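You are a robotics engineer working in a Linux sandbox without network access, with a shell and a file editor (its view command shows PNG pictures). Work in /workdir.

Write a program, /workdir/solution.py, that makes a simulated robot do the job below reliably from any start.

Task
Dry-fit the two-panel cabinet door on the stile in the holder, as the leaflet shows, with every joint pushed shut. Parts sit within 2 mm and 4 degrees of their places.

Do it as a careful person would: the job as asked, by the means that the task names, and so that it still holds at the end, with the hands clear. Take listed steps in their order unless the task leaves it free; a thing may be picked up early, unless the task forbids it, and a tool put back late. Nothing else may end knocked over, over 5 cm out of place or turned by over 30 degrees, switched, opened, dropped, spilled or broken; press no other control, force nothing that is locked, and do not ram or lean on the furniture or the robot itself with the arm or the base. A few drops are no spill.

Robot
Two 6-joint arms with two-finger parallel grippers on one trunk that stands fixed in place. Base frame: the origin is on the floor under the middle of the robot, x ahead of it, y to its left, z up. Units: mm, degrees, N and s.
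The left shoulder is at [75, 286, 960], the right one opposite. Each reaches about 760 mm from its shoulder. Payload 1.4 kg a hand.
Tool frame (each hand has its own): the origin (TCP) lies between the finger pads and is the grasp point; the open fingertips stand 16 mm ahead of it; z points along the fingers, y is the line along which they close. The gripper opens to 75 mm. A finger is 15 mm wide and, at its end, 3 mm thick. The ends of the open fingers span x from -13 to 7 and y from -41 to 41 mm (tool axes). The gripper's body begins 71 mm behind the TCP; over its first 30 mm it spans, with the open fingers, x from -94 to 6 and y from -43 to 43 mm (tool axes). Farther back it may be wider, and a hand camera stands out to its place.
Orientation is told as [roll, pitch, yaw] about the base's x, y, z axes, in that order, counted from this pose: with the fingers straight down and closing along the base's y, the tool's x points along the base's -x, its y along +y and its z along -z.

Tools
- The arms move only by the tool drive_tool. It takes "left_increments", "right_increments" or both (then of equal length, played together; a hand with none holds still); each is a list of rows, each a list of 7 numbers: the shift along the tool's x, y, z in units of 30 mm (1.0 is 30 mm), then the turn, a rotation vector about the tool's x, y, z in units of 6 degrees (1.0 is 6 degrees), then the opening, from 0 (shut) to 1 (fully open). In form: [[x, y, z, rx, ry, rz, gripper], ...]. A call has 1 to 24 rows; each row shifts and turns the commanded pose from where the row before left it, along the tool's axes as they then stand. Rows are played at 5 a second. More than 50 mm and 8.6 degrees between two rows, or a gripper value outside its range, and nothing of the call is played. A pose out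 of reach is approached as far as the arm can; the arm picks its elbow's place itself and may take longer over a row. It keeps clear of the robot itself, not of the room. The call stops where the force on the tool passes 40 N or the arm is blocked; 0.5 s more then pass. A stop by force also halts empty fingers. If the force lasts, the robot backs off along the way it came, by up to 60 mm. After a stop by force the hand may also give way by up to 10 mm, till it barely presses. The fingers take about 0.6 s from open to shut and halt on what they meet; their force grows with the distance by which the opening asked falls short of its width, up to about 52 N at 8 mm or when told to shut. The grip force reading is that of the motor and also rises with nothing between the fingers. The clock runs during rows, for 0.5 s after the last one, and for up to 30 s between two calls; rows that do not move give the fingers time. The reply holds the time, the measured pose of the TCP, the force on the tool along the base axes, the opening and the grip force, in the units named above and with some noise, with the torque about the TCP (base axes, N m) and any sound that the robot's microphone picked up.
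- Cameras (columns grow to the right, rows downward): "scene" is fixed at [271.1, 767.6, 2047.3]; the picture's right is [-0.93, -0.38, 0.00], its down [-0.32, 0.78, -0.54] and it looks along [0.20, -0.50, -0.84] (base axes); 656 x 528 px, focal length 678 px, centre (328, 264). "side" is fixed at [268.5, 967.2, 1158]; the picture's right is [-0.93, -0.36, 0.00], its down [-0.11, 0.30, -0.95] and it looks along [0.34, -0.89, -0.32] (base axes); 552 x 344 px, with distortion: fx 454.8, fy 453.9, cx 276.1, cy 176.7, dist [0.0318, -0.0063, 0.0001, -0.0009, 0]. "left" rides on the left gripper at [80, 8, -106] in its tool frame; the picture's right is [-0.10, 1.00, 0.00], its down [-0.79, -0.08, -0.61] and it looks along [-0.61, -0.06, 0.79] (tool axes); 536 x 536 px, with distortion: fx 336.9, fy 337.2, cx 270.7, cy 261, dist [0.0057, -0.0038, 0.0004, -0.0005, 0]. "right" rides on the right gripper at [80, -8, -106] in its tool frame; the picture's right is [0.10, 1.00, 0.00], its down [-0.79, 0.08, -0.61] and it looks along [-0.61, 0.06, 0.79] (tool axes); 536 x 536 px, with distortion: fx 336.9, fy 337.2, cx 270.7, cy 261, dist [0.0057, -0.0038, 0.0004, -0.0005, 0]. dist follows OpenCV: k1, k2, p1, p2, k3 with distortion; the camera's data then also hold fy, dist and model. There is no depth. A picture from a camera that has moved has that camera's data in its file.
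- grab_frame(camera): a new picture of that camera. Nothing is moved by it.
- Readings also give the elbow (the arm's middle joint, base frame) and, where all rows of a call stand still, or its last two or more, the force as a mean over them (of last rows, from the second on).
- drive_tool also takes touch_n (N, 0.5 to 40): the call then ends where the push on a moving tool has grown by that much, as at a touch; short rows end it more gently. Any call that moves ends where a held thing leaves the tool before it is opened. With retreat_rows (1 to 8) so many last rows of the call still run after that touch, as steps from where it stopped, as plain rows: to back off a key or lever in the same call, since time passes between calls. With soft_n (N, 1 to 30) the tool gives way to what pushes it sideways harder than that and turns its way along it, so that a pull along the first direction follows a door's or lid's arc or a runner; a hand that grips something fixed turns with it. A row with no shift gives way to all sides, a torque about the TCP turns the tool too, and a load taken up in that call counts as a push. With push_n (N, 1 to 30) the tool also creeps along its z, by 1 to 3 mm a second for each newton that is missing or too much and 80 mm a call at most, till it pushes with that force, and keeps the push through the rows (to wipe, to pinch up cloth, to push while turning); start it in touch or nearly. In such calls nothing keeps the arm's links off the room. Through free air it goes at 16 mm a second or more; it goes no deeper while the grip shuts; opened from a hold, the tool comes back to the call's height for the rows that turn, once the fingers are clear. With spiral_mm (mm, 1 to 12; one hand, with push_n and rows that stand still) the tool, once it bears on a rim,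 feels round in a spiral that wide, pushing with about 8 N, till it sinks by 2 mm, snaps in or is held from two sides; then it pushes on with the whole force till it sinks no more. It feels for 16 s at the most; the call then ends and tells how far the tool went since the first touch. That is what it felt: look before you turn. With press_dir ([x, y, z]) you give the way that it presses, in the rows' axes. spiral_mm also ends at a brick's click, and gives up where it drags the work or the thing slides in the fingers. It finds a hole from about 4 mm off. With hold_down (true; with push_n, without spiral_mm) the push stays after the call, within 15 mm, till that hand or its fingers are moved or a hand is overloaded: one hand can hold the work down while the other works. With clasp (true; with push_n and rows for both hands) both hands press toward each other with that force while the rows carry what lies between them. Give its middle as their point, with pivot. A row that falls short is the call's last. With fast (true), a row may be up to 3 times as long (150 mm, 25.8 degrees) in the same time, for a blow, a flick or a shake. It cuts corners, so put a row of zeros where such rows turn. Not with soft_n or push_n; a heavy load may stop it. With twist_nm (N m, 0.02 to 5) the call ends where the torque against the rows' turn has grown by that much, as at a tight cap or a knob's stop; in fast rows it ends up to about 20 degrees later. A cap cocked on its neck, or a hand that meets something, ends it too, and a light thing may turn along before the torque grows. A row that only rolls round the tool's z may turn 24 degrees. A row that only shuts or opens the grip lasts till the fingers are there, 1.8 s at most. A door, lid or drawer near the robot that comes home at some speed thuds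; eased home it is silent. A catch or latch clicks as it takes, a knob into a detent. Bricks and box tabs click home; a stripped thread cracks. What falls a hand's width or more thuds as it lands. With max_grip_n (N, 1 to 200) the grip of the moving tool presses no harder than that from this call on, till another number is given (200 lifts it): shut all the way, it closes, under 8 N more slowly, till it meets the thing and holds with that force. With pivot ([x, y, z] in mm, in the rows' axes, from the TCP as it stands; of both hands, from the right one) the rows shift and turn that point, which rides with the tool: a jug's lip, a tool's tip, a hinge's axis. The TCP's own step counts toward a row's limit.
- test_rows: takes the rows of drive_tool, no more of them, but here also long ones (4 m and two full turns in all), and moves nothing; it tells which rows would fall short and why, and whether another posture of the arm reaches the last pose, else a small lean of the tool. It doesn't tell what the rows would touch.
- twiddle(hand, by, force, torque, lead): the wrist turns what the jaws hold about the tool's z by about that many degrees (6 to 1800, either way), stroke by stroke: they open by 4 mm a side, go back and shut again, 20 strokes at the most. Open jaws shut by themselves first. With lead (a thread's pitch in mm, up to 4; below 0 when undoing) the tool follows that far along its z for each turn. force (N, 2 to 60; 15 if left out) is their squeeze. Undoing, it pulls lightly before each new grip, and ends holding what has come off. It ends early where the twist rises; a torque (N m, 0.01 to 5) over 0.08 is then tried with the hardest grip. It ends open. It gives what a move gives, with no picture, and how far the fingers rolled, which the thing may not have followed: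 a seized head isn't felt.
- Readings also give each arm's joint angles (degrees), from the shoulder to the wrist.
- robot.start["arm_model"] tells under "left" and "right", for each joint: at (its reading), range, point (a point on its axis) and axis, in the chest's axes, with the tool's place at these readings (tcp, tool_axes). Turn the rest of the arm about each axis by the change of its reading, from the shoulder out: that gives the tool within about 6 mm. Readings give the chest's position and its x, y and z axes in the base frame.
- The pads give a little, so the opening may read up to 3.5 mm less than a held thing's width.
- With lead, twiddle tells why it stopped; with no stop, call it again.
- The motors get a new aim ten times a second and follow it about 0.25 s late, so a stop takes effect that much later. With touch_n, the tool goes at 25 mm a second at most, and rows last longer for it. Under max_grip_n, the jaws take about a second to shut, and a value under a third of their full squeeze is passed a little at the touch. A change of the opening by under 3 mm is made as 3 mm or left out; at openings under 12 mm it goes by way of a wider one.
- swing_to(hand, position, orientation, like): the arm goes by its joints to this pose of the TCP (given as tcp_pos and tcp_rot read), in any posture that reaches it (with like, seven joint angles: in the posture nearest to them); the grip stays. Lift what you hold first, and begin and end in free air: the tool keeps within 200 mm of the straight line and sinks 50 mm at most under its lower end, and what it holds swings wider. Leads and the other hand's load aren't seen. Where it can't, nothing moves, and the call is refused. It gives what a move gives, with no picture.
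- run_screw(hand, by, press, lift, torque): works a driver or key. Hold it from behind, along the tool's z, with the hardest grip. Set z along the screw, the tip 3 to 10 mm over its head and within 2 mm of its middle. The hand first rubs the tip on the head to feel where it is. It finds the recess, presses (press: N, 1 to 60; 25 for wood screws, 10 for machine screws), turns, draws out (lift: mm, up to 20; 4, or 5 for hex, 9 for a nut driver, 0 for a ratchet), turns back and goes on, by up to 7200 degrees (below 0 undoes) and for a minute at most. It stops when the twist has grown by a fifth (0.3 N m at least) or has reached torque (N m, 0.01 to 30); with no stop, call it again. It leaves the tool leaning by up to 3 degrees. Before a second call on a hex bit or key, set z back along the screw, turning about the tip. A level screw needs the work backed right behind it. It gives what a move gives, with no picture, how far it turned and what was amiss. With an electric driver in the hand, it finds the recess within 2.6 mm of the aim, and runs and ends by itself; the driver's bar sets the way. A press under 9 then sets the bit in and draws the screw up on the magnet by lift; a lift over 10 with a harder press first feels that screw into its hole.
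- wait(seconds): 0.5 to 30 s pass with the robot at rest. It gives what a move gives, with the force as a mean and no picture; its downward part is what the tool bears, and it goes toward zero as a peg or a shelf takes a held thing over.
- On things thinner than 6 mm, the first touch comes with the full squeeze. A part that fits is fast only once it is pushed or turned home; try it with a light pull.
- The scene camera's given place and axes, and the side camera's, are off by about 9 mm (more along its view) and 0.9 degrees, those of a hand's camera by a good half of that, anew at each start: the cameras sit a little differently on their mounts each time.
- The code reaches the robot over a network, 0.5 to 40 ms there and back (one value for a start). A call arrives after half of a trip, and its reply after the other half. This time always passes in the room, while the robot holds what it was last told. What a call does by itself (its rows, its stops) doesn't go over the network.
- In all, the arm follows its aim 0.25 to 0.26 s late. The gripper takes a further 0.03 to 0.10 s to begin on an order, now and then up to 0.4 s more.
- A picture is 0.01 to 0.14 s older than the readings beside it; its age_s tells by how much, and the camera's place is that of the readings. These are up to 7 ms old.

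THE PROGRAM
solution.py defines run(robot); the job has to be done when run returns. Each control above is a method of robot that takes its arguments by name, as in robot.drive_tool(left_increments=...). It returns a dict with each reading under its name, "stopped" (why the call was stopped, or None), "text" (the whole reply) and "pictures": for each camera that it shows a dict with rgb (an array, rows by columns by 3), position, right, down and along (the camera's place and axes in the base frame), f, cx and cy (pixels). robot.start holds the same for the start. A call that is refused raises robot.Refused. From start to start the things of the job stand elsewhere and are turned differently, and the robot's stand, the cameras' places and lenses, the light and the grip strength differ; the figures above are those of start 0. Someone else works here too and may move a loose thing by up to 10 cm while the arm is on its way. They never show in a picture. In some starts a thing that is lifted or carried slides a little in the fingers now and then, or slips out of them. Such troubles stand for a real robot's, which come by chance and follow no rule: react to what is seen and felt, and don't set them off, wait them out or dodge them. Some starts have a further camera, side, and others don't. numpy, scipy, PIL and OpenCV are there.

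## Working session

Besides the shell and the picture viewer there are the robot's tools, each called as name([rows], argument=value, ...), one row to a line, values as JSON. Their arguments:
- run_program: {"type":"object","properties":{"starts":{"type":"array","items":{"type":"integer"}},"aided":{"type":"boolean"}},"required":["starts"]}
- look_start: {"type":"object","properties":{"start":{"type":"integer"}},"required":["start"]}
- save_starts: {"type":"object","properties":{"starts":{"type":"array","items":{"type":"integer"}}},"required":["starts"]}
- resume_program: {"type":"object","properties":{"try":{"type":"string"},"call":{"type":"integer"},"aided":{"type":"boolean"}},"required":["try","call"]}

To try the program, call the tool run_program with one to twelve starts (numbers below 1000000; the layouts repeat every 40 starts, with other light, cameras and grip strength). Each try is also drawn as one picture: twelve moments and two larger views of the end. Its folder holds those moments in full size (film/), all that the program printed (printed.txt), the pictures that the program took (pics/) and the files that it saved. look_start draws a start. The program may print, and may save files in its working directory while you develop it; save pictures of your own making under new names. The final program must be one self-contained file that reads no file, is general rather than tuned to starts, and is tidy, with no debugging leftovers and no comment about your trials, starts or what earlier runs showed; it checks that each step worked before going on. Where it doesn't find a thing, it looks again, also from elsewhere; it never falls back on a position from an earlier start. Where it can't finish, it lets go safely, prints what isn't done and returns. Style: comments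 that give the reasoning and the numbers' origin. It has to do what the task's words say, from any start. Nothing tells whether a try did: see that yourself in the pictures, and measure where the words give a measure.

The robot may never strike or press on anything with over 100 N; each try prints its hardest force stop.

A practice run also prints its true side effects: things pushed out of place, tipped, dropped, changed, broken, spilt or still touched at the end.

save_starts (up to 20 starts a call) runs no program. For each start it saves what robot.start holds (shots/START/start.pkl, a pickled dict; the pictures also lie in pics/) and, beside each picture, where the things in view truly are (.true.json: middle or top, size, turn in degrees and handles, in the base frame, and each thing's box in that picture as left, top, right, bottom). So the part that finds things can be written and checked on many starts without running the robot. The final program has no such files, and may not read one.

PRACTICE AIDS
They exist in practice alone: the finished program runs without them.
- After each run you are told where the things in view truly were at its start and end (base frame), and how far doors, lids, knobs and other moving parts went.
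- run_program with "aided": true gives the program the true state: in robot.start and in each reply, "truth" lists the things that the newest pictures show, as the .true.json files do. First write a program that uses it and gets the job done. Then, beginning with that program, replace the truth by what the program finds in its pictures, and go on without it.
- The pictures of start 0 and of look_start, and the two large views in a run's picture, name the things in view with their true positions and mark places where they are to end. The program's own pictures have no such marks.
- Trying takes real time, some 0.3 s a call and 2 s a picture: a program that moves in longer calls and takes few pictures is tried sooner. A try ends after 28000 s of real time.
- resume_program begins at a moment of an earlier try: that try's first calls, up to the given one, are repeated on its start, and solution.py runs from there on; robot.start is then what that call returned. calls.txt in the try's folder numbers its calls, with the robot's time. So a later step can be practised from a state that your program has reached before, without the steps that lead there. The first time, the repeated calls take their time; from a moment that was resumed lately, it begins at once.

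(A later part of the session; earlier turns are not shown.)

```bash
cd /workdir; cat src/g_cell.py src/l_job.py
```

```text
# ---------------------------------------------------------------------------
# The work cell: what is known of the things, looking at them, and getting past them
# ---------------------------------------------------------------------------

SOFT = 0.5                              # less support than this: not seen where it was expected
GOOD = 0.68                             # with more support, no better place is looked for
ASKEW = 2.5                             # a rail that leans by more degrees has to be set upright
MIDDLE = np.array([575.0, 0])           # of where a holder can be that both arms reach
# Where an arm waits: beside its shoulder or, if it would there hide the bench, farther back.
PARKS = np.array([(-85, 0, 88, 80, 90, 0), (-140, 40, 50, 80, 90, 0)], float)


def tipped(T, axis, angle, centre=None):
    """Tool poses turned about an axis through their pinch, or through another centre."""
    R = exp6(np.concatenate([0 * axis * angle, axis * angle], -1))[..., :3, :3]
    centre = apply(T, PINCH) if centre is None else centre
    return pose(R, centre - (R @ centre[..., None])[..., 0]) @ T


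def squared(grasp):
    """The nearest grasp at which both pads lie flat on the part."""
    closing = grasp[:3, 1]
    axis = EYE[np.abs(closing).argmax()] * np.sign(closing[np.abs(closing).argmax()])
    grasp = tipped(grasp, unit(np.cross(closing, axis)), angle_between(closing, axis))
    return shift(*-axis * (axis @ grasp[:3, 3])) @ grasp


@functools.lru_cache(maxsize=8)
def zones(x, y, tall):
    """The room that the arms keep out of, for a holder at x and y."""
    # The robot's own trunk, other people's benches on both sides, odds and ends along the back.
    boxes = [((-150, -460, 0), (160, 460, 850)), ((x + 300, y - 650, 0), (x + 900, y + 650, 1500))] + [
        ((x - 300, y + side * 650, 0), (x + 500, y + side * 1400, 930)) for side in (-1, 1)]
    if tall:    # the leaflet stands behind the holder; the panels' stand may be nearer
        boxes += [((x + near, y - 650, 0), (x + 300, y + 650, top)) for near, top in ((40, 1010), (-100, 890))]
    return [Body("zone", block_shape(2 * half), shift(*middle))
            for middle, half in (bounds(corners(*box)) for box in boxes)]


class Cell:
    def __init__(self, robot):
        self.robot, self.bodies = robot, []
        self.left, self.right = self.arms = [Arm(robot, name) for name in ("left", "right")]
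        self.left.other, self.right.other = self.right, self.left
        self.rng = np.random.default_rng(1)
        self.holder, self.door = None, []       # door: the parts that are in their seats
        self.seats = []
        self.scene = None                       # the scene camera's pose, once known
        self.setbacks = 0                       # at the present step
        self.missing = kit()                    # groups of bodies whose place is not known
        self.mirages = []                       # names and places of finds that may have been false
        self.displaced = {}                     # where things stood that have to be put back
        eye = np.array(robot.start["pictures"]["scene"]["position"], float)
        sights = unit(np.column_stack(grid(range(350, 801, 50), range(-550, 551, 50), [TABLE])) - eye)
        for arm in self.arms:
            balls = arm.balls(PARKS[0]) - eye
            hidden = (norm(balls) ** 2 - (sights @ balls.T) ** 2 < (ARM_RADII + 10) ** 2).any(1)
            arm.parked = PARKS[int(hidden.mean() > 0.02)]

    @property
    def centre(self):
        return self.holder.T[:2, 3] if self.holder else MIDDLE

    @property
    def fixed(self):
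        return [self.holder, *self.door] if self.holder else []

    def group(self, body):
        """A body by itself, or a tray followed by all that stands in it."""
        tray = body.carrier or body
        return [tray] + [other for other in self.bodies if other.carrier is tray]

    def leaders(self):
        return [body for body in self.bodies if not body.carrier and body not in self.fixed]

    def lose(self, body):
        group = self.group(body)
        group[0].examined, group[0].jammed = False, 0
        for bodies in (self.bodies, self.door):
            bodies[:] = [other for other in bodies if other not in group]
        self.missing.append(group)

    def open_seats(self):
        return [seat for seat in self.seats if seat.part not in self.door]

    def seat(self, seat, part, flip):
        """From now on the part counts as a piece of the door, with the axes of its seat."""
        seat.part, part.T, part.examined = part, seat.snap(part.T @ inv(flip)), True
        self.door.append(part)

    def hand_with(self, part):
        return next((arm for arm in self.arms if arm.held is part), None)

    # -- looking

    def picture(self, camera):
        view = View(self.robot.grab_frame(camera=camera)["pictures"][camera])
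        view.screens = [arm.screen() for arm in self.arms]
        if camera == "scene":
            view.screens += TRUNK + self.left.link_screens() + self.right.link_screens()
        return view

    def view(self, arm):
        view = self.picture(arm.name)
        view.T = arm.tool() @ arm.mount
        return view

    def look(self, arms, freedoms=(), reach=12, views=None, least=SOFT, widths=(1,)):
        """Fits the hand cameras, and what the freedoms set free, to new pictures.

        While the fit is not good, the vital freedoms are widened by the next of the `widths`.
        Nothing is changed unless their bodies were found, or are out of sight.
        """
        views = views or [self.view(arm) for arm in arms]
        freed = [body for freedom in freedoms for body in freedom.members]
        vital, trials = [freedom.members for freedom in freedoms if freedom.vital], []
        for width in widths:
            cameras = [Freedom([view] + [arm.held] * bool(arm.held), view.T, arm.camera_doubt())
                       for arm, view in zip(arms, views)]
            widened = [Freedom(f.members, f.frame, f.spread * (width if f.vital else 1)) for f in freedoms]
            fit = Fit(views, list(dict.fromkeys(self.fixed + freed)), self.bodies, widened + cameras,
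                      reach * width ** 0.8)
            worst = min([fit.support()[0] * (fit.support()[1] > 8)] + [
                share for share, length in map(fit.support, vital) if length > 5])
            trials.append((fit.evidence(None) - 5 * np.log(width), worst, fit, fit.x, cameras))
            fit.place(0 * fit.x)
            if worst > GOOD:
                break
        _, worst, fit, x, cameras = max(trials, key=lambda trial: (trial[1] > least, trial[0]))
        fit.found = worst > least
        if not fit.found:
            return fit
        fit.place(x)
        for arm, view, camera in zip(arms, views, cameras):
            share, length = fit.support(self.fixed, view)
            if share > 0.6 and length > 60:
                arm.learn(view.T, fit.covariance(camera))
            arm.fix(view.T)
        for arm in self.arms:
            if arm.held:
                arm.grasp = inv(arm.held.T) @ arm.tool() if arm.held in freed else arm.grasp
        return fit

    def locate(self, arms, freedoms, reach=12, least=SOFT):
        """A look that has to succeed."""
        fit = self.look(arms, freedoms, reach, None, least, (1, 2, 4))
        if not fit.found:
            raise Setback(f"the {freedoms[0].members[0].name} is not where it should be")
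        return fit.views

    def resting(self, body, mm):
        """A loose thing can slide on the bench; so can a tray, with all that stands in it."""
        group = self.group(body)
        return Freedom(group, pose(EYE, group[0].T[:3, 3]), [mm, mm, 0.4, 0.3, 0.3, mm / 3])

    def loose(self, body, mm):
        """As above; besides, a part in a tray has 1.5 mm of play, and leans by up to 6 degrees."""
        return [self.resting(body, mm)] + [
            Freedom([part], part.T @ shift(z=8 - part.shape.half[2]),
                    [1, 0.4, 0.3, min(mm / 2, 4), 0.3, 0.3], vital=part is body)
            for part in self.group(body)[1:] if part is body or part.shape is PANEL]

    def lean(self, rail):
        """Of a rail on its tenon, in degrees toward the robot."""
        return log6(inv(self.door[0].T) @ rail.part.T @ inv(rail.offset))[3]

    def set_lean(self, rail, lean):
        rail.part.T = self.door[0].T @ about(22.5 * Z, rx(lean)) @ rail.offset

    def rocking(self):
        """The freedoms of the door so far, once the play in it is set back to its middle.

        It has about 1 mm along the holder. The rails right themselves, unless the panels' weight
        keeps them leaning.
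        """
        seated = [seat for seat in self.seats if seat.part in self.door]
        rails = [seat for seat in seated if seat.part.name == "rail"]
        offsets = [inv(seat.T) @ seat.snap(seat.part.T) for seat in seated]
        offsets[0] = offsets[0] @ shift(np.clip((inv(self.holder.T) @ self.door[0].T)[0, 3], -1.2, 1.2))
        leans = {rail: self.lean(rail) for rail in rails if abs(self.lean(rail)) > ASKEW}
        for seat, offset in zip(seated, offsets):
            seat.part.T = seat.T @ offset
            if seat in leans:
                self.set_lean(seat, leans[seat])
        freedoms = [Freedom(list(self.door), self.holder.T @ shift(z=-22.5),
                            [0.6, 0.25, 0.3, 0.4, 0.1, 0.08], vital=False)]
        groups = [[seat.part for seat in seated if seat is rail or seat.rails == [rail]]
                  for rail in rails] + [[seat.part] for seat in seated if len(seat.rails) > 1]
        for group in groups:
            foot = self.door[0].T @ shift((inv(self.door[0].T) @ group[0].T)[0, 3], 0, 22.5)
            freedoms.append(Freedom(group, foot, [0.5, 0.3, 0, 1.0, 0, 35 / group[0].shape.half[0]],
                                    vital=False))
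        if groups:
            freedoms.append(Freedom(sum(groups, []), self.door[0].T @ shift(z=22.5), [0, 0, 0, 2, 0, 0]))
        return freedoms

    @staticmethod
    def in_jaws(arm, mm=2.5, degrees=5.0):
        """A gripped part can slide along the pads and turn about the line of closing."""
        arm.grasp = squared(arm.grasp)
        arm.carry()
        return Freedom([arm.held], arm.tool() @ shift(*PINCH), [mm, 0.4, mm, 0.8, degrees, 0.8])

    # -- getting about

    def obstacles(self, *but):
        """While something tall is missing, all the room that it might take up is kept out of."""
        tall = any(body.shape is LEAFLET or body.shape is PANEL and body.carrier
                   for group in self.missing for body in group)
        return [body for body in self.bodies if body not in but] + zones(*self.centre, tall)

    def gaps(self, arm, q, opening=None, but=()):
        """How far the arm, and what it holds, stays clear of all else in these postures."""
        balls, other = arm.balls(q, opening), arm.other.balls()
        things = self.obstacles(arm.held, *but)
        gap = np.minimum(body_gap(balls, ARM_RADII, things),
                         ball_gap(balls, ARM_RADII, other, ARM_RADII))
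        if arm.held:
            kind = arm.held.kind
            part = apply(arm.tool(q) @ inv(arm.grasp), kind.balls)
            own = slice(len(HAND_BALLS), None)
            gap = np.minimum.reduce([
                gap, body_gap(part, kind.radii, things), ball_gap(part, kind.radii, other, ARM_RADII),
                ball_gap(part, kind.radii, balls[..., own, :], ARM_RADII[own])])
        return gap

    def route(self, arm, goal):
        """The shortest clear way over a few likely stops; its legs are only checked when needed."""
        ends = np.array([arm.q, goal])
        tools, end_gaps = arm.tool(ends), self.gaps(arm, ends)

        def clear(q):
            # The soft arm strays by about 10 mm on the way; near the ends less room must do.
            away = norm(arm.tool(q)[:, None, :3, 3] - tools[:, :3, 3])
            needed = np.minimum((end_gaps - 2 + 0.25 * away).min(1), 20 if arm.sightings else 45)
            return self.gaps(arm, q) > needed

        stops = [shift(back, 0, up) @ tools @ shift(z=out) for back, up, out in
                 ((0, 50, 0), (0, 0, -60), (-40, 110, 0), (-90, 60, 0), (-90, 190, 0))]
        stops, leeway = arm.solve(np.vstack(stops))
        stops = stops[leeway > 2]
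        for count in (0, 60, 200):
            share = self.rng.uniform(size=(count, 6))
            extra = ends[0] + share * (ends[1] - ends[0]) + self.rng.normal(size=(count, 6)) * 22
            nodes = np.clip(np.vstack([stops, extra - (0, 15, 0, 0, 0, 0)]), LOW + 4, HIGH - 4)
            nodes[:, 2] = np.maximum(nodes[:, 2], 22)
            nodes = np.vstack([ends, nodes[clear(nodes)]]) if len(nodes) else ends
            length = norm((nodes[:, None] - nodes) * (8, 8, 6, 4, 3, 2)) + 30
            checked = set()
            for _ in range(150):
                total, before = dijkstra(length, indices=1, return_predecessors=True)
                if np.isinf(total[0]):
                    break
                way = [0]
                while way[-1] != 1:
                    way.append(before[way[-1]])
                for a, b in set(zip(way, way[1:])) - checked:
                    leg = np.linspace(nodes[a], nodes[b], int(length[a, b] / 18) + 2)[1:-1]
                    if not clear(leg).all():
                        length[a, b] = length[b, a] = np.inf
                        break
                    checked.add((a, b))
                else:
                    return list(nodes[way[1:]])
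        raise NoWay(f"the {arm.name} arm finds no clear way")

    def travel(self, arm, T):
        arm.local = np.eye(4)
        arm.carry()
        goal, leeway = arm.solve(T)
        if leeway < -3:
            raise NoWay(f"the {arm.name} arm does not reach")
        arm.through(self.route(arm, np.clip(goal, LOW, HIGH)), 24 if arm.held else 32, free=True)

    def shut(self, arm):
        """Shuts an empty hand, where nothing can get between its fingers."""
        if self.gaps(arm, arm.q, 0) < 4:
            self.park(arm)
        arm.jaws(0)
        if arm.width > 4:
            arm.jaws(arm.width + 16)
            raise Setback(f"something is between the {arm.name} fingers")

    def park(self, arm):
        if norm(arm.q - arm.parked) > 12:
            arm.local = np.eye(4)
            self.travel(arm, arm.tool(arm.parked))

    def watch(self, arm, points, avoid=(), across=(), fresh=(), dips=(8, 22, 36, 50, 65),
              ranges=(190, 260, 340)):
        """Takes the arm's camera to where it sees the points, off the other arm's postures `avoid`.

        A line of sight at right angles to the ways `across` is preferred, and a posture unlike the
        postures `fresh`.
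        """
        middle = points.mean(0)
        heading, dip, spin, far = grid(range(-100, 101, 20), dips, range(-90, 91, 45), ranges)
        # The fingers fill the picture's lower half, so the points go 16 degrees above its middle.
        sight = rz(heading) @ ry(dip)
        upside_down = np.array([[0, 0, 1], [1, 0, 0], [0, 1, 0]])
        cameras = pose(sight @ upside_down @ rz(spin) @ rx(-16),
                       middle - far[:, None] * sight[..., 0])
        q, leeway = arm.solve(cameras @ inv(arm.mount))
        cost = far / 200 + np.abs(spin) / 400 + norm(q - arm.q) / 400
        for way in across:
            cost += 1.5 * np.abs(sight[..., 0] @ way)
        for posture in fresh:
            cost += 3 * np.exp(-(norm(q - posture) / 60) ** 2)
        index = np.flatnonzero(leeway > 10)
        index = index[self.gaps(arm, q[index]) > (22 if arm.sightings else 55)]
        other, screens = arm.other, [arm.other.screen()]
        walls = [body for body in self.fixed if not overlaps(points, [body])]
        for posture in avoid:
            index = index[ball_gap(arm.balls(q[index]), ARM_RADII, *other.laden(posture, OPEN)) > 30]
            screens = [Body("hand", screens[0].shape, other.tool(posture))]
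        local = apply(inv(cameras), points)
        slope = local[..., :2] / np.maximum(local[..., 2:], 1)
        seen = (np.abs(slope) < 0.72).all(2) & (slope[..., 1] < -0.05)
        index = index[np.argsort((cost - 5 * seen.mean(1))[index])][:120]
        for i in index:
            seen[i] &= first_hit(cameras[i, :3, 3], points, screens + walls) > 1
        for i in index[np.argsort((cost - 5 * seen.mean(1))[index])][:15:3]:
            with contextlib.suppress(NoWay):
                return self.travel(arm, cameras[i] @ inv(arm.mount))
        raise NoWay(f"the {arm.name} arm finds no place to look from")

    def attend(self, arm, poses, points, swaying=False):
        """Brings the arm to the first of its poses, with the other hand watching from the side.

        Where something `swaying` has to be met, what counts most is to see across the door.
        """
        # The robot also keeps the aims of a hard push clear of the other arm.
        q, _ = arm.solve(np.array(poses))
        pushing = q[-1] + arm.lead(q[-1], -Z * min(35, LONGEST_LEAD / arm.give(q[-1])))
        sight = (poses[0] @ arm.mount)[:3, 2]
        watch = functools.partial(self.watch, arm.other, points, [pushing, (pushing + q[-1]) / 2, *q],
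                                  [2 * X, sight / 2] if swaying else [sight])
        try:
            watch()
            self.travel(arm, poses[0])
        except NoWay as e:
            say('NOWAY', e)
            with contextlib.suppress(NoWay):
                self.park(arm.other)
            self.travel(arm, poses[0])
            with contextlib.suppress(NoWay):
                watch()

    # -- the cameras on the hands

    def find_fingers(self, arm):
        """Locates the camera on its mount from the fingertips, seen dark against the wall."""
        for pitch, heading in ((78, -10), (88, -35), (70, 10), (95, 0)):
            self.travel(arm, pose(rz(heading * arm.side) @ ry(-pitch) @ DOWN,
                                  (450, 300 * arm.side, 1120)))
            mounts = []
            for opening in (45, OPEN):
                arm.jaws(opening)
                mounts.append(mount_from_tips(self.picture(arm.name), arm.side, opening))
            if np.abs(log6(inv(mounts[0]) @ mounts[1])).max() < 1.5:
                arm.mount, arm.mounted = mounts[1], True
                return
        raise Setback(f"the {arm.name} camera does not show its fingertips")


def mount_from_tips(view, side, width):
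    """The camera's pose in the tool's frame that puts both fingertips where the picture has them."""
    view.T = nominal = camera_mount(side)
    tips = np.array([(FINGERTIP + width / 2 * Y) * (1, sign, 1) for sign in (-1, 1)])
    seen = []
    for tip in tips:
        # A window round the tip, enlarged five times and turned so that the tip points up.
        at, beside = view.project(np.array([tip, tip + Y]))
        right = unit(beside - at)
        up = np.array([right[1], -right[0]])
        v, u = np.mgrid[-45:45:0.2, -45:45:0.2]
        where = (at + u[..., None] * right - v[..., None] * up).astype(np.float32)
        grey = cv2.remap(view.channels[..., 0], where, None, cv2.INTER_CUBIC)
        dark = grey < (np.percentile(grey, 3) + np.percentile(grey, 60)) / 2
        top = np.argmax(dark.any(1))
        seen.append(where[top, int(np.flatnonzero(dark[top:top + 7].any(0)).mean()) if dark.any()
                          else 0])

    def misses(x):
        view.T = nominal @ exp6([*x[:3], 0, 0, x[3]])
        return np.append((view.project(tips) - seen).ravel(), x[3] / 5)

    misses(least_squares(misses, np.zeros(4)).x)
    return view.T


# ---------------------------------------------------------------------------
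# The job
# ---------------------------------------------------------------------------

ATTEMPTS = 10                           # at one seat


def take_stock(cell):
    """What was taken for the holder counts as that only once a hand's camera has seen it."""
    if not (cell.left.sightings or cell.right.sightings):
        cell.missing = kit()
        find_holder(cell)
    survey(cell)


def choose(cell, seat):
    """The loose part that is to go into the seat."""
    parts = [body for body in cell.bodies if body.shape is seat.kind.shape and body not in cell.door]
    if not parts:
        raise Setback(f"there is nothing to make the {seat.name} of")
    if seat.kind is STILE_KIND:
        # A stile on or behind the holder must go first: later it could not be got at. One that is
        # out of reach elsewhere waits until the bench is clearer.
        parts = [part for part in parts if abs((inv(cell.holder.T) @ part.T)[0, 3]) < HOLDER.half[0] + 20
                 or np.isfinite(pick_cost(cell, part))] or parts
        return max(parts, key=lambda part: apply(part.T, STILE.vertices)[:, 0].max()
                   - 3 * body_gap(apply(part.T, STILE_KIND.balls), STILE_KIND.radii, [cell.holder],
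                                  bench=False))
    # The hand's camera trails below it, so the parts nearest to the robot are in its way.
    started = [part for part in parts if part.jammed or seat.flip(part) is not None]
    return min(started or parts, key=lambda part: min(pick_cost(cell, part), 9) + part.T[0, 3] / 200)


def fill(cell, seat):
    """Goes on from whatever state the work is in, until the seat holds its part."""
    for count in range(11):
        part = cell.left.held or cell.right.held
        if not part:
            survey(cell)
            part = choose(cell, seat)
            if (flip := seat.flip(part)) is not None:
                return cell.seat(seat, part, flip)
        elif not part.examined:
            check_grip(cell, cell.hand_with(part))
        awkward = 0 if cell.hand_with(part) else pick_cost(cell, part)
        with contextlib.suppress(NoWay):
            if part.shape is PANEL and part.carrier and awkward > 0.3 + 0.2 * count:
                bring_round(cell, part.carrier)
                continue
            if part.shape is STILE and not part.jammed and count < 6 and awkward > (
                    2.8 if count or cell.setbacks else 3.8):
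                rake(cell, part)
                continue
        for _ in range(3):              # the places for a hand-over are drawn at random
            if np.isfinite((plan := Plan(cell, part, seat)).cost):
                break
        else:
            if cell.hand_with(part):
                put_down(cell, cell.hand_with(part))
            raise Setback(f"no grasp gets the {part.name} into its seat")
        say('plan %.1f' % plan.cost, plan.arm.name, log6(plan.grasp.T), plan.approach and vars(plan.approach), plan.way and (-plan.way.lean * plan.way.toward[0], plan.way.hold))
        if not cell.hand_with(part):
            take(cell, plan, part)
        elif plan.way:
            return fit_part(cell, plan, part)
        else:
            hand_over(cell, plan, part)
    raise Setback(f"the {part.name} keeps changing hands")


def regain(cell):
    """After a setback: notes what has slipped out, and gets the hands clear of what they are at."""
    for arm in cell.arms:
        arm.failures += 1
        if arm.slipped():
            cell.lose(arm.held)
            arm.held = None
        elif arm.held:
            arm.held.examined = False
    for arm in sorted(cell.arms, key=lambda arm: bool(arm.held)):
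        with contextlib.suppress(Setback):
            arm.relax()
            if cell.gaps(arm, arm.q) < 8 and (arm.held or arm.width > 2):
                arm.jaws(0 if arm.held else max(arm.opening, arm.width + 12))
            for _ in range(4):
                if cell.gaps(arm, arm.q) < 8:
                    arm.move(shift(z=25) @ arm.tool() if arm.held else arm.tool() @ shift(z=-25))
    for arm in cell.arms:
        with contextlib.suppress(Setback):
            if not arm.held:
                cell.park(arm)


def persist(cell, step, attempts=ATTEMPTS):
    for cell.setbacks in range(attempts):
        try:
            return step()
        except Setback as setback:
            print(f"setback: {setback}")
            say('SETBACK', setback)
            regain(cell)
            if cell.setbacks == attempts - 1:
                raise


def complete(cell, seat):
    say('=====', seat.name)
    if seat in cell.open_seats():
        fill(cell, seat)
    # What stays just a little proud is pushed home by the parts above.
    if drive_home(cell, seat) > 4 and not seat.joints:
        give_up_on(cell, seat, seat.part)


def finish(cell):
    """If the upper stile is at its height over the lower one, all joints between them are shut."""
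    top = cell.seats[-1]
    complete(cell, top)
    if inspect(cell, top).max() > 1.5 * SHUT:
        raise Setback("the joints do not shut")


def run(robot):
    cell = Cell(robot)
    try:
        for arm in cell.arms:
            arm.anchor()
        persist(cell, functools.partial(take_stock, cell), 4)
        for seat in cell.seats:
            persist(cell, functools.partial(complete, cell, seat))
        persist(cell, functools.partial(finish, cell))
        print("The door is together.")
    except Setback:
        print("not done:", ", ".join(seat.name for seat in cell.open_seats()) or "the last joints")
    for arm in cell.arms:
        with contextlib.suppress(Setback):
            if arm.held:
                persist(cell, functools.partial(put_down, cell, arm), 3)
    try:
        persist(cell, functools.partial(put_back, cell), 4)
    except Setback:
        print("not done: the panels' stand is not back in its place")
    for arm in cell.arms:
        with contextlib.suppress(Setback):
            cell.park(arm)
```

```bash
cd /workdir; cat src/f_parts.py; cat dev/t61.py; cat dev/stub.py
```

```text
# ---------------------------------------------------------------------------
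# The parts: how they can be gripped, and where they go
# ---------------------------------------------------------------------------

HALF_TURNS = [pose(R) for R in (EYE, rz(180), rx(180), ry(180))]
TWIST = HALF_TURNS[3]                   # takes the groove of a stile or end rail to its other side


def grips(closing, points, approaches, beyond, cost=0.0):
    """Tool poses that close along a part's axis, with the tips `beyond` mm past a point."""
    return [(pose(np.column_stack([np.cross(y, z), y, z]), p + (beyond - 16) * z), closing, cost)
            for p in np.array(points, float) for z in approaches
            for y in (EYE[closing], -EYE[closing])]


def fan(middle, axis, angles):
    return turn(axis, np.array(angles)) @ middle


class Kind:
    """`flips` leave the part the same; the grasps are given once and repeated for every flip."""

    def __init__(self, shape, weight, flips, grasps, lift=32):
        self.shape, self.weight, self.flips = shape, weight, np.array(flips)
        self.lift, self.lopsided = lift, len(flips) < 4
        radius = shape.half[1]
        x, z = grid(*[np.linspace(radius - h, h - radius, int(np.ceil(h / 9)) + 1)
                      for h in shape.half[::2]])
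        self.balls, self.radii = np.column_stack([x, 0 * x, z]), np.full(len(x), radius)
        rows = {tuple((flip @ T).round(1).ravel() + 0.0): (flip @ T, 2 * shape.half[axis], cost)
                for flip in HALF_TURNS for T, axis, cost in grasps}
        T, width, cost = map(np.array, zip(*rows.values()))
        palm = hand_centres(T, width)[:, ~FINGER_BALLS]
        free = box_gaps(palm, HAND_BALLS[~FINGER_BALLS, 3], np.eye(4), shape.half).min(1) > 5
        self.grasps = Grasps(T[free], width[free], cost[free], self.way_out(T[free]))

    def way_out(self, grasps):
        """How far a hand has to draw back from a grasp till even shut fingers are 12 mm clear."""
        steps = np.arange(24, 130, 6)
        fingers = hand_centres(grasps[..., None, :, :] @ shift(z=-steps), 0)[..., FINGER_BALLS, :]
        gaps = box_gaps(fingers, HAND_BALLS[FINGER_BALLS, 3], np.eye(4), self.shape.half).min(-1)
        return steps[(gaps > 12).argmax(-1)]

    def flip_between(self, a, b, within):
        """The flip that turns pose a into pose b, to within so many degrees, or None."""
        return next((flip for flip in self.flips if norm(log6(inv(a @ flip) @ b)[3:]) < within), None)


class Grasps:
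    def __init__(self, T, width, cost, back):
        self.T, self.width, self.cost, self.back = T, width, cost, back
        self.approach = np.maximum(back, 42)    # from this far back the part is looked at

    def __getitem__(self, index):
        return Grasps(self.T[index], self.width[index], self.cost[index], self.back[index])


def rail_grasps():
    """Across the width the fingers cross the grooves; along them they could slip in."""
    return (grips(0, [(0, 0, z) for z in (0, 22, 44)], fan(Y, 0, range(-60, 61, 15)), 5)
            + grips(1, [(0, 0, z) for z in (0, 25, 50)], fan(-Z, 1, range(0, 151, 30)), 3, 0.1))


def stile_grasps(*places):
    angles = range(-60, 61, 15)
    return [grasp for x in places for grasp in grips(1, [(x, 0, 8)], fan(-Z, 1, angles), 2, x / 150)
            + (grips(2, [(x, 0, 0)], fan(Y, 2, angles), 5, x / 150) if x else [])]


# Weights are those of pine, beech and plywood of these sizes.
TENON_KIND = Kind(TENON, 0.04, HALF_TURNS,
                  grips(0, [(0, 0, 10.5)], fan(-Z, 0, (0, 20, 35, 45, 52, 60, 70, 80, 90)), 6.5)
                  + grips(0, [(0, 0, 10.5)], fan(-Z, 0, (60, 75, 90, 105, 120)), 1.0, 1.0)
                  + grips(1, [(0, 0, 10.5)], fan(-Z, 1, (0, 25, 50, 75)), 4.5, 0.2))
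NARROW_KIND = Kind(NARROW_RAIL, 0.5, HALF_TURNS[::2], rail_grasps())
WIDE_KIND = Kind(WIDE_RAIL, 0.6, HALF_TURNS, rail_grasps())
STILE_KIND = Kind(STILE, 1.5, HALF_TURNS[:2], stile_grasps(0, 32, 60), 45)
PANEL_KIND = Kind(PANEL, 0.6, HALF_TURNS,
                  grips(1, [(x, 0, 60) for x in (0, 24, 48)], fan(-Z, 1, range(-60, 61, 20)), 3)
                  + grips(1, [(x, 0, z) for x in (48.5, 25) for z in (0, 30, 58)],
                          fan(-X, 1, (-60, -40, -20, -8, 0, 8, 20, 40, 60)), 3), 40)


class Part(Body):
    shape = property(lambda self: self.kind.shape)      # a closer look may change a rail's kind

    def __init__(self, name, kind, T=np.eye(4), carrier=None):
        self.name, self.kind, self.T, self.carrier, self.examined = name, kind, T, carrier, False
        self.home = carrier and (carrier, inv(carrier.T) @ T)       # its place in its tray


def kit():
    """All that is to be found on the bench, in groups that move as one."""
    def tray(name, shape, part, kind, places):
        body = Body(name, shape, shift(z=TABLE + shape.half[2]))
        return [body] + [Part(part, kind, shift(x, y, TABLE + z), body) for x, y, z in places]

    return [[Body("leaflet", LEAFLET, shift(z=TABLE))],
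            tray("stand", STAND, "panel", PANEL_KIND, [(0, -28, 78), (0, 28, 78)]),
            tray("block", BLOCK, "tenon", TENON_KIND, zip(*grid((-32.5, 32.5), (-50, 0, 50), [25]))),
            *([Part(name, kind)] for name, kind in [("stile", STILE_KIND), ("rail", NARROW_KIND)] * 2
              + [("rail", WIDE_KIND)])]


def upward(T):
    """The pose, turned over about its x axis if need be so that its z axis points up."""
    return T if T[2, 2] > 0 else T @ HALF_TURNS[2]


class Seat:
    """A part's place on its base. It goes in straight down, and meets its mates `entry` mm above.

    Each of its `ways` is an angle by which the part may lean toward the robot (where the arm
    does not reach otherwise), a height at which the hand lets go, and the cost of that. `joints`
    are the places along it where it is a push fit, and `pushes` the forces that the grip passes
    on. A part for a long, blunt slot comes in tilted by `wedge` degrees, one edge first. The seat
    sways with its `rails`, which can lean by 7 degrees and swivel by 4 on their tenons.
    """

    def __init__(self, name, kind, base, offset, entry, ways, joints=(), pushes=(), wedge=0,
                 rails=()):
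        self.name, self.kind, self.base, self.offset = name, kind, base, offset
        self.entry, self.ways, self.joints = entry, ways, joints
        self.pushes, self.wedge, self.rails = pushes, wedge, rails
        self.part = None

    @property
    def upright(self):
        return (self.base.part if isinstance(self.base, Seat) else self.base).T @ self.offset

    @property
    def T(self):
        if not self.rails:
            return self.upright
        ideal, actual, weights = [], [], np.tile((5, 5, 1), len(self.rails))
        for rail in self.rails:
            groove = 19 * np.sign((inv(rail.offset) @ self.offset)[0, 3]) * (self.kind is PANEL_KIND)
            points = np.array([(-6, 0, 65), (6, 0, 65), (0, 0, -65)]) + groove * X
            ideal += [*apply(rail.upright, points)]
            actual += [*apply(rail.part.T, points) - rail.gaps(rail.part.T) * Z]
        a, b = (np.average(points, 0, weights) for points in (ideal, actual))
        R = Rotation.align_vectors(actual - b, ideal - a, weights)[0].as_matrix()
        return pose(R, b - R @ a) @ self.upright

    def flip(self, part):
        """How a part that is at least started into this seat is turned in it, or else None."""
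        misses, play = self.misses(part.T), (9 if self.wedge else 4, 4)
        # Of several joints, one may still be perched on its tenon.
        height = min(misses[:, 2].max(), misses[:, 2].mean() + 3 if len(self.joints) > 1 else np.inf)
        if part.kind is self.kind and not part.jammed and (np.abs(misses[:, :2]) < play).all() and (
                -4 < height < self.entry - 1):
            return self.kind.flip_between(self.T, part.T, 12)

    def snap(self, T):
        """The pose nearest to T that the seat allows: only height and a little tilt are free."""
        place, half = self.T, self.kind.shape.half
        if self.gaps(T).max() < 0.5:
            return place
        # The play is about half a millimetre at the mouth; a long part tilts by its joints' gaps.
        off = log6(inv(place) @ T)
        loose = 0.6 / max(self.entry - abs(off[2]), 8) / DEG
        tilt = np.clip(off[3:5], -loose, loose)
        tilt[1] = off[4] if half[0] > 50 else tilt[1]
        foot = Z * (8 - half[2]) * np.sign(place[2, 2])
        return place @ shift(z=off[2]) @ about(foot, rx(tilt[0]) @ ry(tilt[1]))

    def gaps(self, T):
        """How far each joint stands open; of a loose fit, how far each end stands proud."""
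        ends = self.kind.shape.half[0] * np.array([-1, 1])
        return np.interp(self.joints or ends, ends, self.misses(T)[:, 2])

    def misses(self, T):
        """How far each end of the lower edge of a part at T is off: along, across and up."""
        half = self.kind.shape.half
        off = inv(upward(self.T)) @ T
        ends = np.array([(s * half[0], 0, -half[2]) for s in (-1, 1)])
        return apply(off, ends * np.sign(np.diag(off)[:3])) - ends


def seats(holder):
    """The leaflet's six steps. A tenon goes in by half its length; the grooves are 8.6 mm deep."""
    def tenons(name, z, rails):
        return [Seat(f"{name} {place} tenon", TENON_KIND, stile, shift(x, 0, z), 19.5,
                     [(0, 0, 0), (0, 6, 0.8)], [0], (14, 22), rails=rails[i:i + 1])
                for i, (place, x) in enumerate(places)]

    places = list(zip(("left", "middle", "right"), MORTISES))
    # The slot's 0.8 mm of play take a stile that leans by less than 16 degrees; else it topples.
    stile = Seat("lower stile", STILE_KIND, holder, np.eye(4), 30, pushes=(4, 4, 5), wedge=8,
                 ways=[(0, 0, 0)] + [(sign * lean, hold, 0.3 + (lean / 10) ** 2) for sign in (1, -1)
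                                     for lean, hold in ((4, 21), (8, 23), (11, 24))])
    rails = [Seat(f"{place} rail", NARROW_KIND if x else WIDE_KIND, stile,
                  pose(rz(180 * (x > 0)), (x, 0, 87.5)), 19.5, [(0, 0, 0)], [0], (16, 26, 34))
             for place, x in places]
    # Once in its grooves a panel slides on by its own weight. A leaning one would bind in them, so
    # where the arm reaches no other way, it is only set into their mouth and stood up from there.
    ways = ([(0, hold, hold / 150) for hold in (20, 50, 80, 100)]
            + [(lean, 133, 1 + lean / 100 + (lean / 16) ** 3) for lean in (0, 3, 6, 10, 14, 18, 23, 28)])
    panels = [Seat(f"{place} panel", PANEL_KIND, stile, shift(x, 0, 86), 138.6, ways, rails=rails[i:i + 2])
              for i, (place, x) in enumerate(zip(("left", "right"), BAYS))]
    # The panel farther to the side goes first, as the hand's camera then hangs into the other bay.
    panels.sort(key=lambda seat: -abs(apply(holder.T, seat.offset[:3, 3])[1]))
    top = Seat("upper stile", STILE_KIND, stile, pose(rx(180), (0, 0, 175)), 19.5,
               [(0, 0, 0), (0, 9, 0.2), (0, 14, 0.5), (0, 17, 0.9)], MORTISES, (16,), rails=rails)
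    return [stile, *tenons("lower", 22.5, []), *rails, *panels, *tenons("upper", 152.5, rails), top]
from sim import *
import core,glob,json,sys,re
core.say=lambda *a: None
def pic(p):
    d=json.load(open(p+'.json')); d['rgb']=cv2.imread(p+'.png')[:,:,::-1].copy(); return d
out=[];ims=[]
for run in sorted(glob.glob('/workdir/runs/053_*')+glob.glob('/workdir/runs/049_*')):
    st=sorted(glob.glob(run+'/state*.pkl'))[0]; n=int(st[-8:-4])
    cell=undump(st,Fake(0))
    wrong=any(s in run for s in('1003','1012','1018','1022'))
    flat=[b for b in cell.bodies if b.shape is STILE and abs(b.T[2,1])>.9]
    grabs=sum('grab_frame' in l for l in open(run+'/calls.txt').readlines()[:n+1])
    for f in sorted(glob.glob(run+'/pics/*json'))[:grabs+6]:
        name=f.split('_')[-1][:-5]
        if name not in('left','right'): continue
        arm=getattr(cell,name); v=View(pic(f[:-5]))
        q,_=inverse(arm.side,v.T@inv(camera_mount(arm.side))); arm.local=np.eye(4); arm.q=q; arm.width=75
        v.T=arm.tool(q)@arm.mount; v.screens=[arm.screen()]
        for part in flat:
            half=STILE.half; eye=apply(inv(part.T),v.T[:3,3]); side=np.sign(eye[2])
            xs=np.linspace(-172,172,173)
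            strips=apply(part.T,np.outer(xs,X)+side*Z*half+np.outer((-6.8,6.8,-2,0,2),Y)[:,None])
            if v.shows(strips[3]).mean()<.5 or abs(eye[2])<80: continue
            T0=v.T; fit=Fit([v],[part],cell.bodies,[in_space(v,3,1)],20); sh,ln=fit.support()
            if sh>.85 and ln>100:
                a,b=v.project(strips[:2]); wide=np.abs((unit(np.gradient(a,axis=0))*(b-a)[:,::-1])@(1,-1))
                seen=wide>6
                for s in strips[:2]: seen&=v.shows(s)&(first_hit(v.T[:3,3],s,cell.bodies)>1)&(first_hit(v.T[:3,3],s,v.screens,2)>1)
                if seen.sum()>40:
                    L=sample(v,cv2.GaussianBlur(v.channels[...,0].astype(np.float32),(0,0),.6),strips[:,seen])
                    rim=cv2.blur(L[:2].mean(0)[None],(15,1))[0]
                    r=L[2:].mean(0)/rim; r2=(L[2:]/np.median(L[2:]/rim,1)[:,None]/rim).min(0)
                    med=np.median(L,1)
                    print(run[-9:],f[-14:-5],'grooved' if (side>0)!=wrong else 'plain  ','n',seen.sum(),'w %.0f'%np.median(wide[seen]),'light %3.0f'%med[:2].mean(),'old %.2f'%(med[2:].min()/med[:2].mean()),'min',np.sort(r/np.median(r))[:3].round(2),np.sort(r2)[:3].round(2))
                    ims.append(cv2.resize(sample(v,v.rgb[...,1].astype(np.float32),apply(part.T,np.outer(np.linspace(-180,180,360),X)+side*Z*half+np.outer(np.linspace(-12,12,24),Y)[:,None])),None,fx=2,fy=1.5))
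                    ims[-1]=np.clip(ims[-1]*150/med[:2].mean(),0,255).astype(np.uint8); cv2.putText(ims[-1],run[-4:]+f[-14:-9],(0,12),0,.4,255)
            v.T=T0
h=(len(ims)+1)//2; ims+=[0*ims[0]]*(2*h-len(ims))
cv2.imwrite('/workdir/dev/m.png',np.hstack([np.vstack(ims[:h]),np.vstack(ims[h:])]))
import os; os.environ['OMP_NUM_THREADS']='1'
import sys; sys.path.insert(0,'/workdir/dev')
import hook
hook.LIMIT[0]=9
def run(robot): hook.go(robot)
```

```bash
cd /workdir/dev; time python3 t61.py | sort -k3,3 -k7,7n
```

```text
_start174 /000_left grooved n 122 w 7 light 141 old 0.71 min [0.8 0.9 0.9] [0.8 0.8 0.8]
start1018 /075_left grooved n 166 w 7 light  99 old 0.99 min [0.6 0.7 0.7] [0.6 0.6 0.7]
start1012 063_right grooved n 173 w 8 light  88 old 0.97 min [0.6 0.7 0.7] [0.5 0.5 0.6]
start1022 /069_left grooved n 173 w 8 light  78 old 0.92 min [0.6 0.6 0.7] [0.4 0.4 0.5]
start1022 076_right grooved n 167 w 8 light  67 old 0.86 min [0.7 0.8 0.8] [0.6 0.6 0.7]
_start174 /068_left grooved n 91 w 9 light 106 old 0.69 min [0.5 0.6 0.7] [0.3 0.4 0.4]
_start181 059_right grooved n 68 w 12 light  97 old 0.57 min [0.8 0.8 0.8] [0.6 0.6 0.6]
_start161 /068_left grooved n 173 w 13 light  79 old 0.59 min [0.6 0.6 0.7] [0.5 0.5 0.6]
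_start166 059_right grooved n 173 w 13 light  65 old 0.65 min [0.7 0.8 0.8] [0.6 0.6 0.6]
_start167 058_right grooved n 173 w 13 light  69 old 0.54 min [0.7 0.7 0.7] [0.6 0.6 0.6]
_start170 /068_left grooved n 173 w 13 light 110 old 0.58 min [0.8 0.8 0.8] [0.6 0.6 0.6]
_start171 070_right grooved n 173 w 13 light  88 old 0.64 min [0.6 0.7 0.7] [0.5 0.5 0.5]
_start174 061_right grooved n 173 w 13 light  85 old 0.57 min [0.8 0.8 0.8] [0.5 0.5 0.5]
_start177 055_right grooved n 173 w 13 light 107 old 0.58 min [0.7 0.7 0.8] [0.4 0.5 0.6]
_start185 /061_left grooved n 173 w 13 light 112 old 0.66 min [0.7 0.8 0.8] [0.6 0.6 0.7]
_start188 /067_left grooved n 173 w 13 light 101 old 0.53 min [0.8 0.8 0.8] [0.7 0.7 0.7]
_start192 081_right grooved n 173 w 13 light 106 old 0.58 min [0.6 0.7 0.8] [0.6 0.6 0.6]
_start197 069_right grooved n 173 w 13 light  89 old 0.53 min [0.8 0.8 0.8] [0.7 0.7 0.7]
start1004 /068_left grooved n 173 w 13 light  69 old 0.49 min [0.7 0.7 0.7] [0.5 0.5 0.6]
start1008 /066_left grooved n 173 w 13 light  63 old 0.41 min [0.6 0.6 0.6] [0.5 0.5 0.6]
start1009 058_right grooved n 173 w 13 light  82 old 0.50 min [0.7 0.8 0.8] [0.7 0.8 0.8]
start1013 /073_left grooved n 173 w 13 light  65 old 0.54 min [0.7 0.7 0.7] [0.6 0.7 0.7]
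start1015 058_right grooved n 173 w 13 light  84 old 0.54 min [0.8 0.8 0.8] [0.7 0.7 0.7]
start1019 /061_left grooved n 173 w 13 light  76 old 0.62 min [0.6 0.6 0.7] [0.4 0.5 0.5]
start1020 071_right grooved n 173 w 13 light  69 old 0.58 min [0.5 0.6 0.6] [0.4 0.4 0.4]
start1024 069_right grooved n 173 w 13 light 102 old 0.63 min [0.6 0.7 0.7] [0.5 0.5 0.6]
_start192 063_right grooved n 173 w 16 light  98 old 0.62 min [0.7 0.8 0.8] [0.5 0.5 0.6]
_start192 /072_left grooved n 172 w 19 light  80 old 0.57 min [0.6 0.6 0.7] [0.5 0.5 0.5]
_start192 055_right grooved n 67 w 19 light  96 old 0.52 min [0.9 0.9 0.9] [0.8 0.9 0.9]
_start197 072_right grooved n 157 w 19 light  83 old 0.51 min [0.8 0.8 0.8] [0.6 0.6 0.6]
_start167 /067_left plain   n 73 w 7 light  75 old 0.94 min [0.9 1.  1. ] [0.9 0.9 0.9]
_start170 051_right plain   n 44 w 7 light  77 old 0.95 min [1. 1. 1.] [0.9 0.9 0.9]
_start171 /026_left plain   n 64 w 7 light  72 old 0.91 min [0.9 0.9 0.9] [0.9 0.9 0.9]
_start192 /022_left plain   n 51 w 7 light  41 old 0.85 min [0.9 0.9 0.9] [0.9 0.9 0.9]
start1008 /025_left plain   n 68 w 7 light  56 old 0.97 min [0.9 0.9 0.9] [0.9 0.9 0.9]
start1013 /019_left plain   n 58 w 7 light  64 old 0.89 min [0.9 0.9 0.9] [0.9 0.9 0.9]
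start1013 052_right plain   n 76 w 7 light  59 old 0.98 min [0.9 0.9 0.9] [0.9 0.9 0.9]
_start188 /020_left plain   n 124 w 8 light  80 old 0.91 min [0.9 0.9 0.9] [0.8 0.8 0.9]
_start188 /067_left plain   n 102 w 8 light 121 old 0.96 min [0.9 0.9 0.9] [0.9 0.9 0.9]
start1008 049_right plain   n 130 w 8 light  58 old 1.00 min [0.9 0.9 0.9] [0.9 0.9 0.9]
start1013 054_right plain   n 63 w 8 light  53 old 0.94 min [0.9 0.9 1. ] [0.9 0.9 0.9]
_start170 049_right plain   n 132 w 9 light  75 old 0.99 min [0.9 0.9 0.9] [0.9 0.9 0.9]
_start188 /020_left plain   n 116 w 9 light 125 old 0.98 min [0.9 0.9 0.9] [0.9 0.9 0.9]
_start188 052_right plain   n 115 w 9 light 105 old 0.98 min [0.8 0.9 0.9] [0.8 0.8 0.8]
start1004 047_right plain   n 102 w 9 light  65 old 1.00 min [0.9 0.9 0.9] [0.8 0.8 0.8]
start1009 045_right plain   n 99 w 9 light  62 old 0.99 min [0.9 0.9 0.9] [0.8 0.9 0.9]
start1020 /019_left plain   n 147 w 9 light  68 old 0.92 min [0.9 0.9 0.9] [0.8 0.9 0.9]
_start177 048_right plain   n 173 w 10 light  72 old 1.00 min [0.9 0.9 0.9] [0.9 0.9 0.9]
_start188 /022_left plain   n 110 w 10 light 124 old 1.00 min [0.9 0.9 0.9] [0.9 0.9 0.9]
_start188 /026_left plain   n 89 w 10 light 124 old 1.00 min [0.9 0.9 0.9] [0.9 0.9 0.9]
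start1008 /028_left plain   n 120 w 10 light  61 old 0.98 min [0.7 0.8 0.8] [0.7 0.7 0.7]
start1009 /022_left plain   n 87 w 10 light  67 old 0.99 min [0.9 0.9 0.9] [0.9 0.9 0.9]
_start181 /018_left plain   n 173 w 11 light  68 old 1.00 min [0.9 0.9 0.9] [0.9 0.9 0.9]
_start188 /017_left plain   n 103 w 11 light 119 old 1.01 min [0.8 0.8 0.8] [0.8 0.8 0.8]
_start188 /028_left plain   n 136 w 11 light 126 old 1.01 min [1. 1. 1.] [0.9 0.9 0.9]
_start188 040_right plain   n 62 w 11 light 117 old 0.98 min [0.9 0.9 0.9] [0.9 0.9 0.9]
_start188 042_right plain   n 124 w 11 light 104 old 1.01 min [0.9 0.9 0.9] [0.9 0.9 0.9]
_start188 060_right plain   n 132 w 12 light 102 old 1.01 min [0.9 0.9 0.9] [0.9 0.9 0.9]
start1019 /018_left plain   n 128 w 13 light  51 old 1.03 min [0.9 0.9 0.9] [0.9 0.9 0.9]
real	0m24.577s
user	0m35.162s
sys	0m0.377s
```

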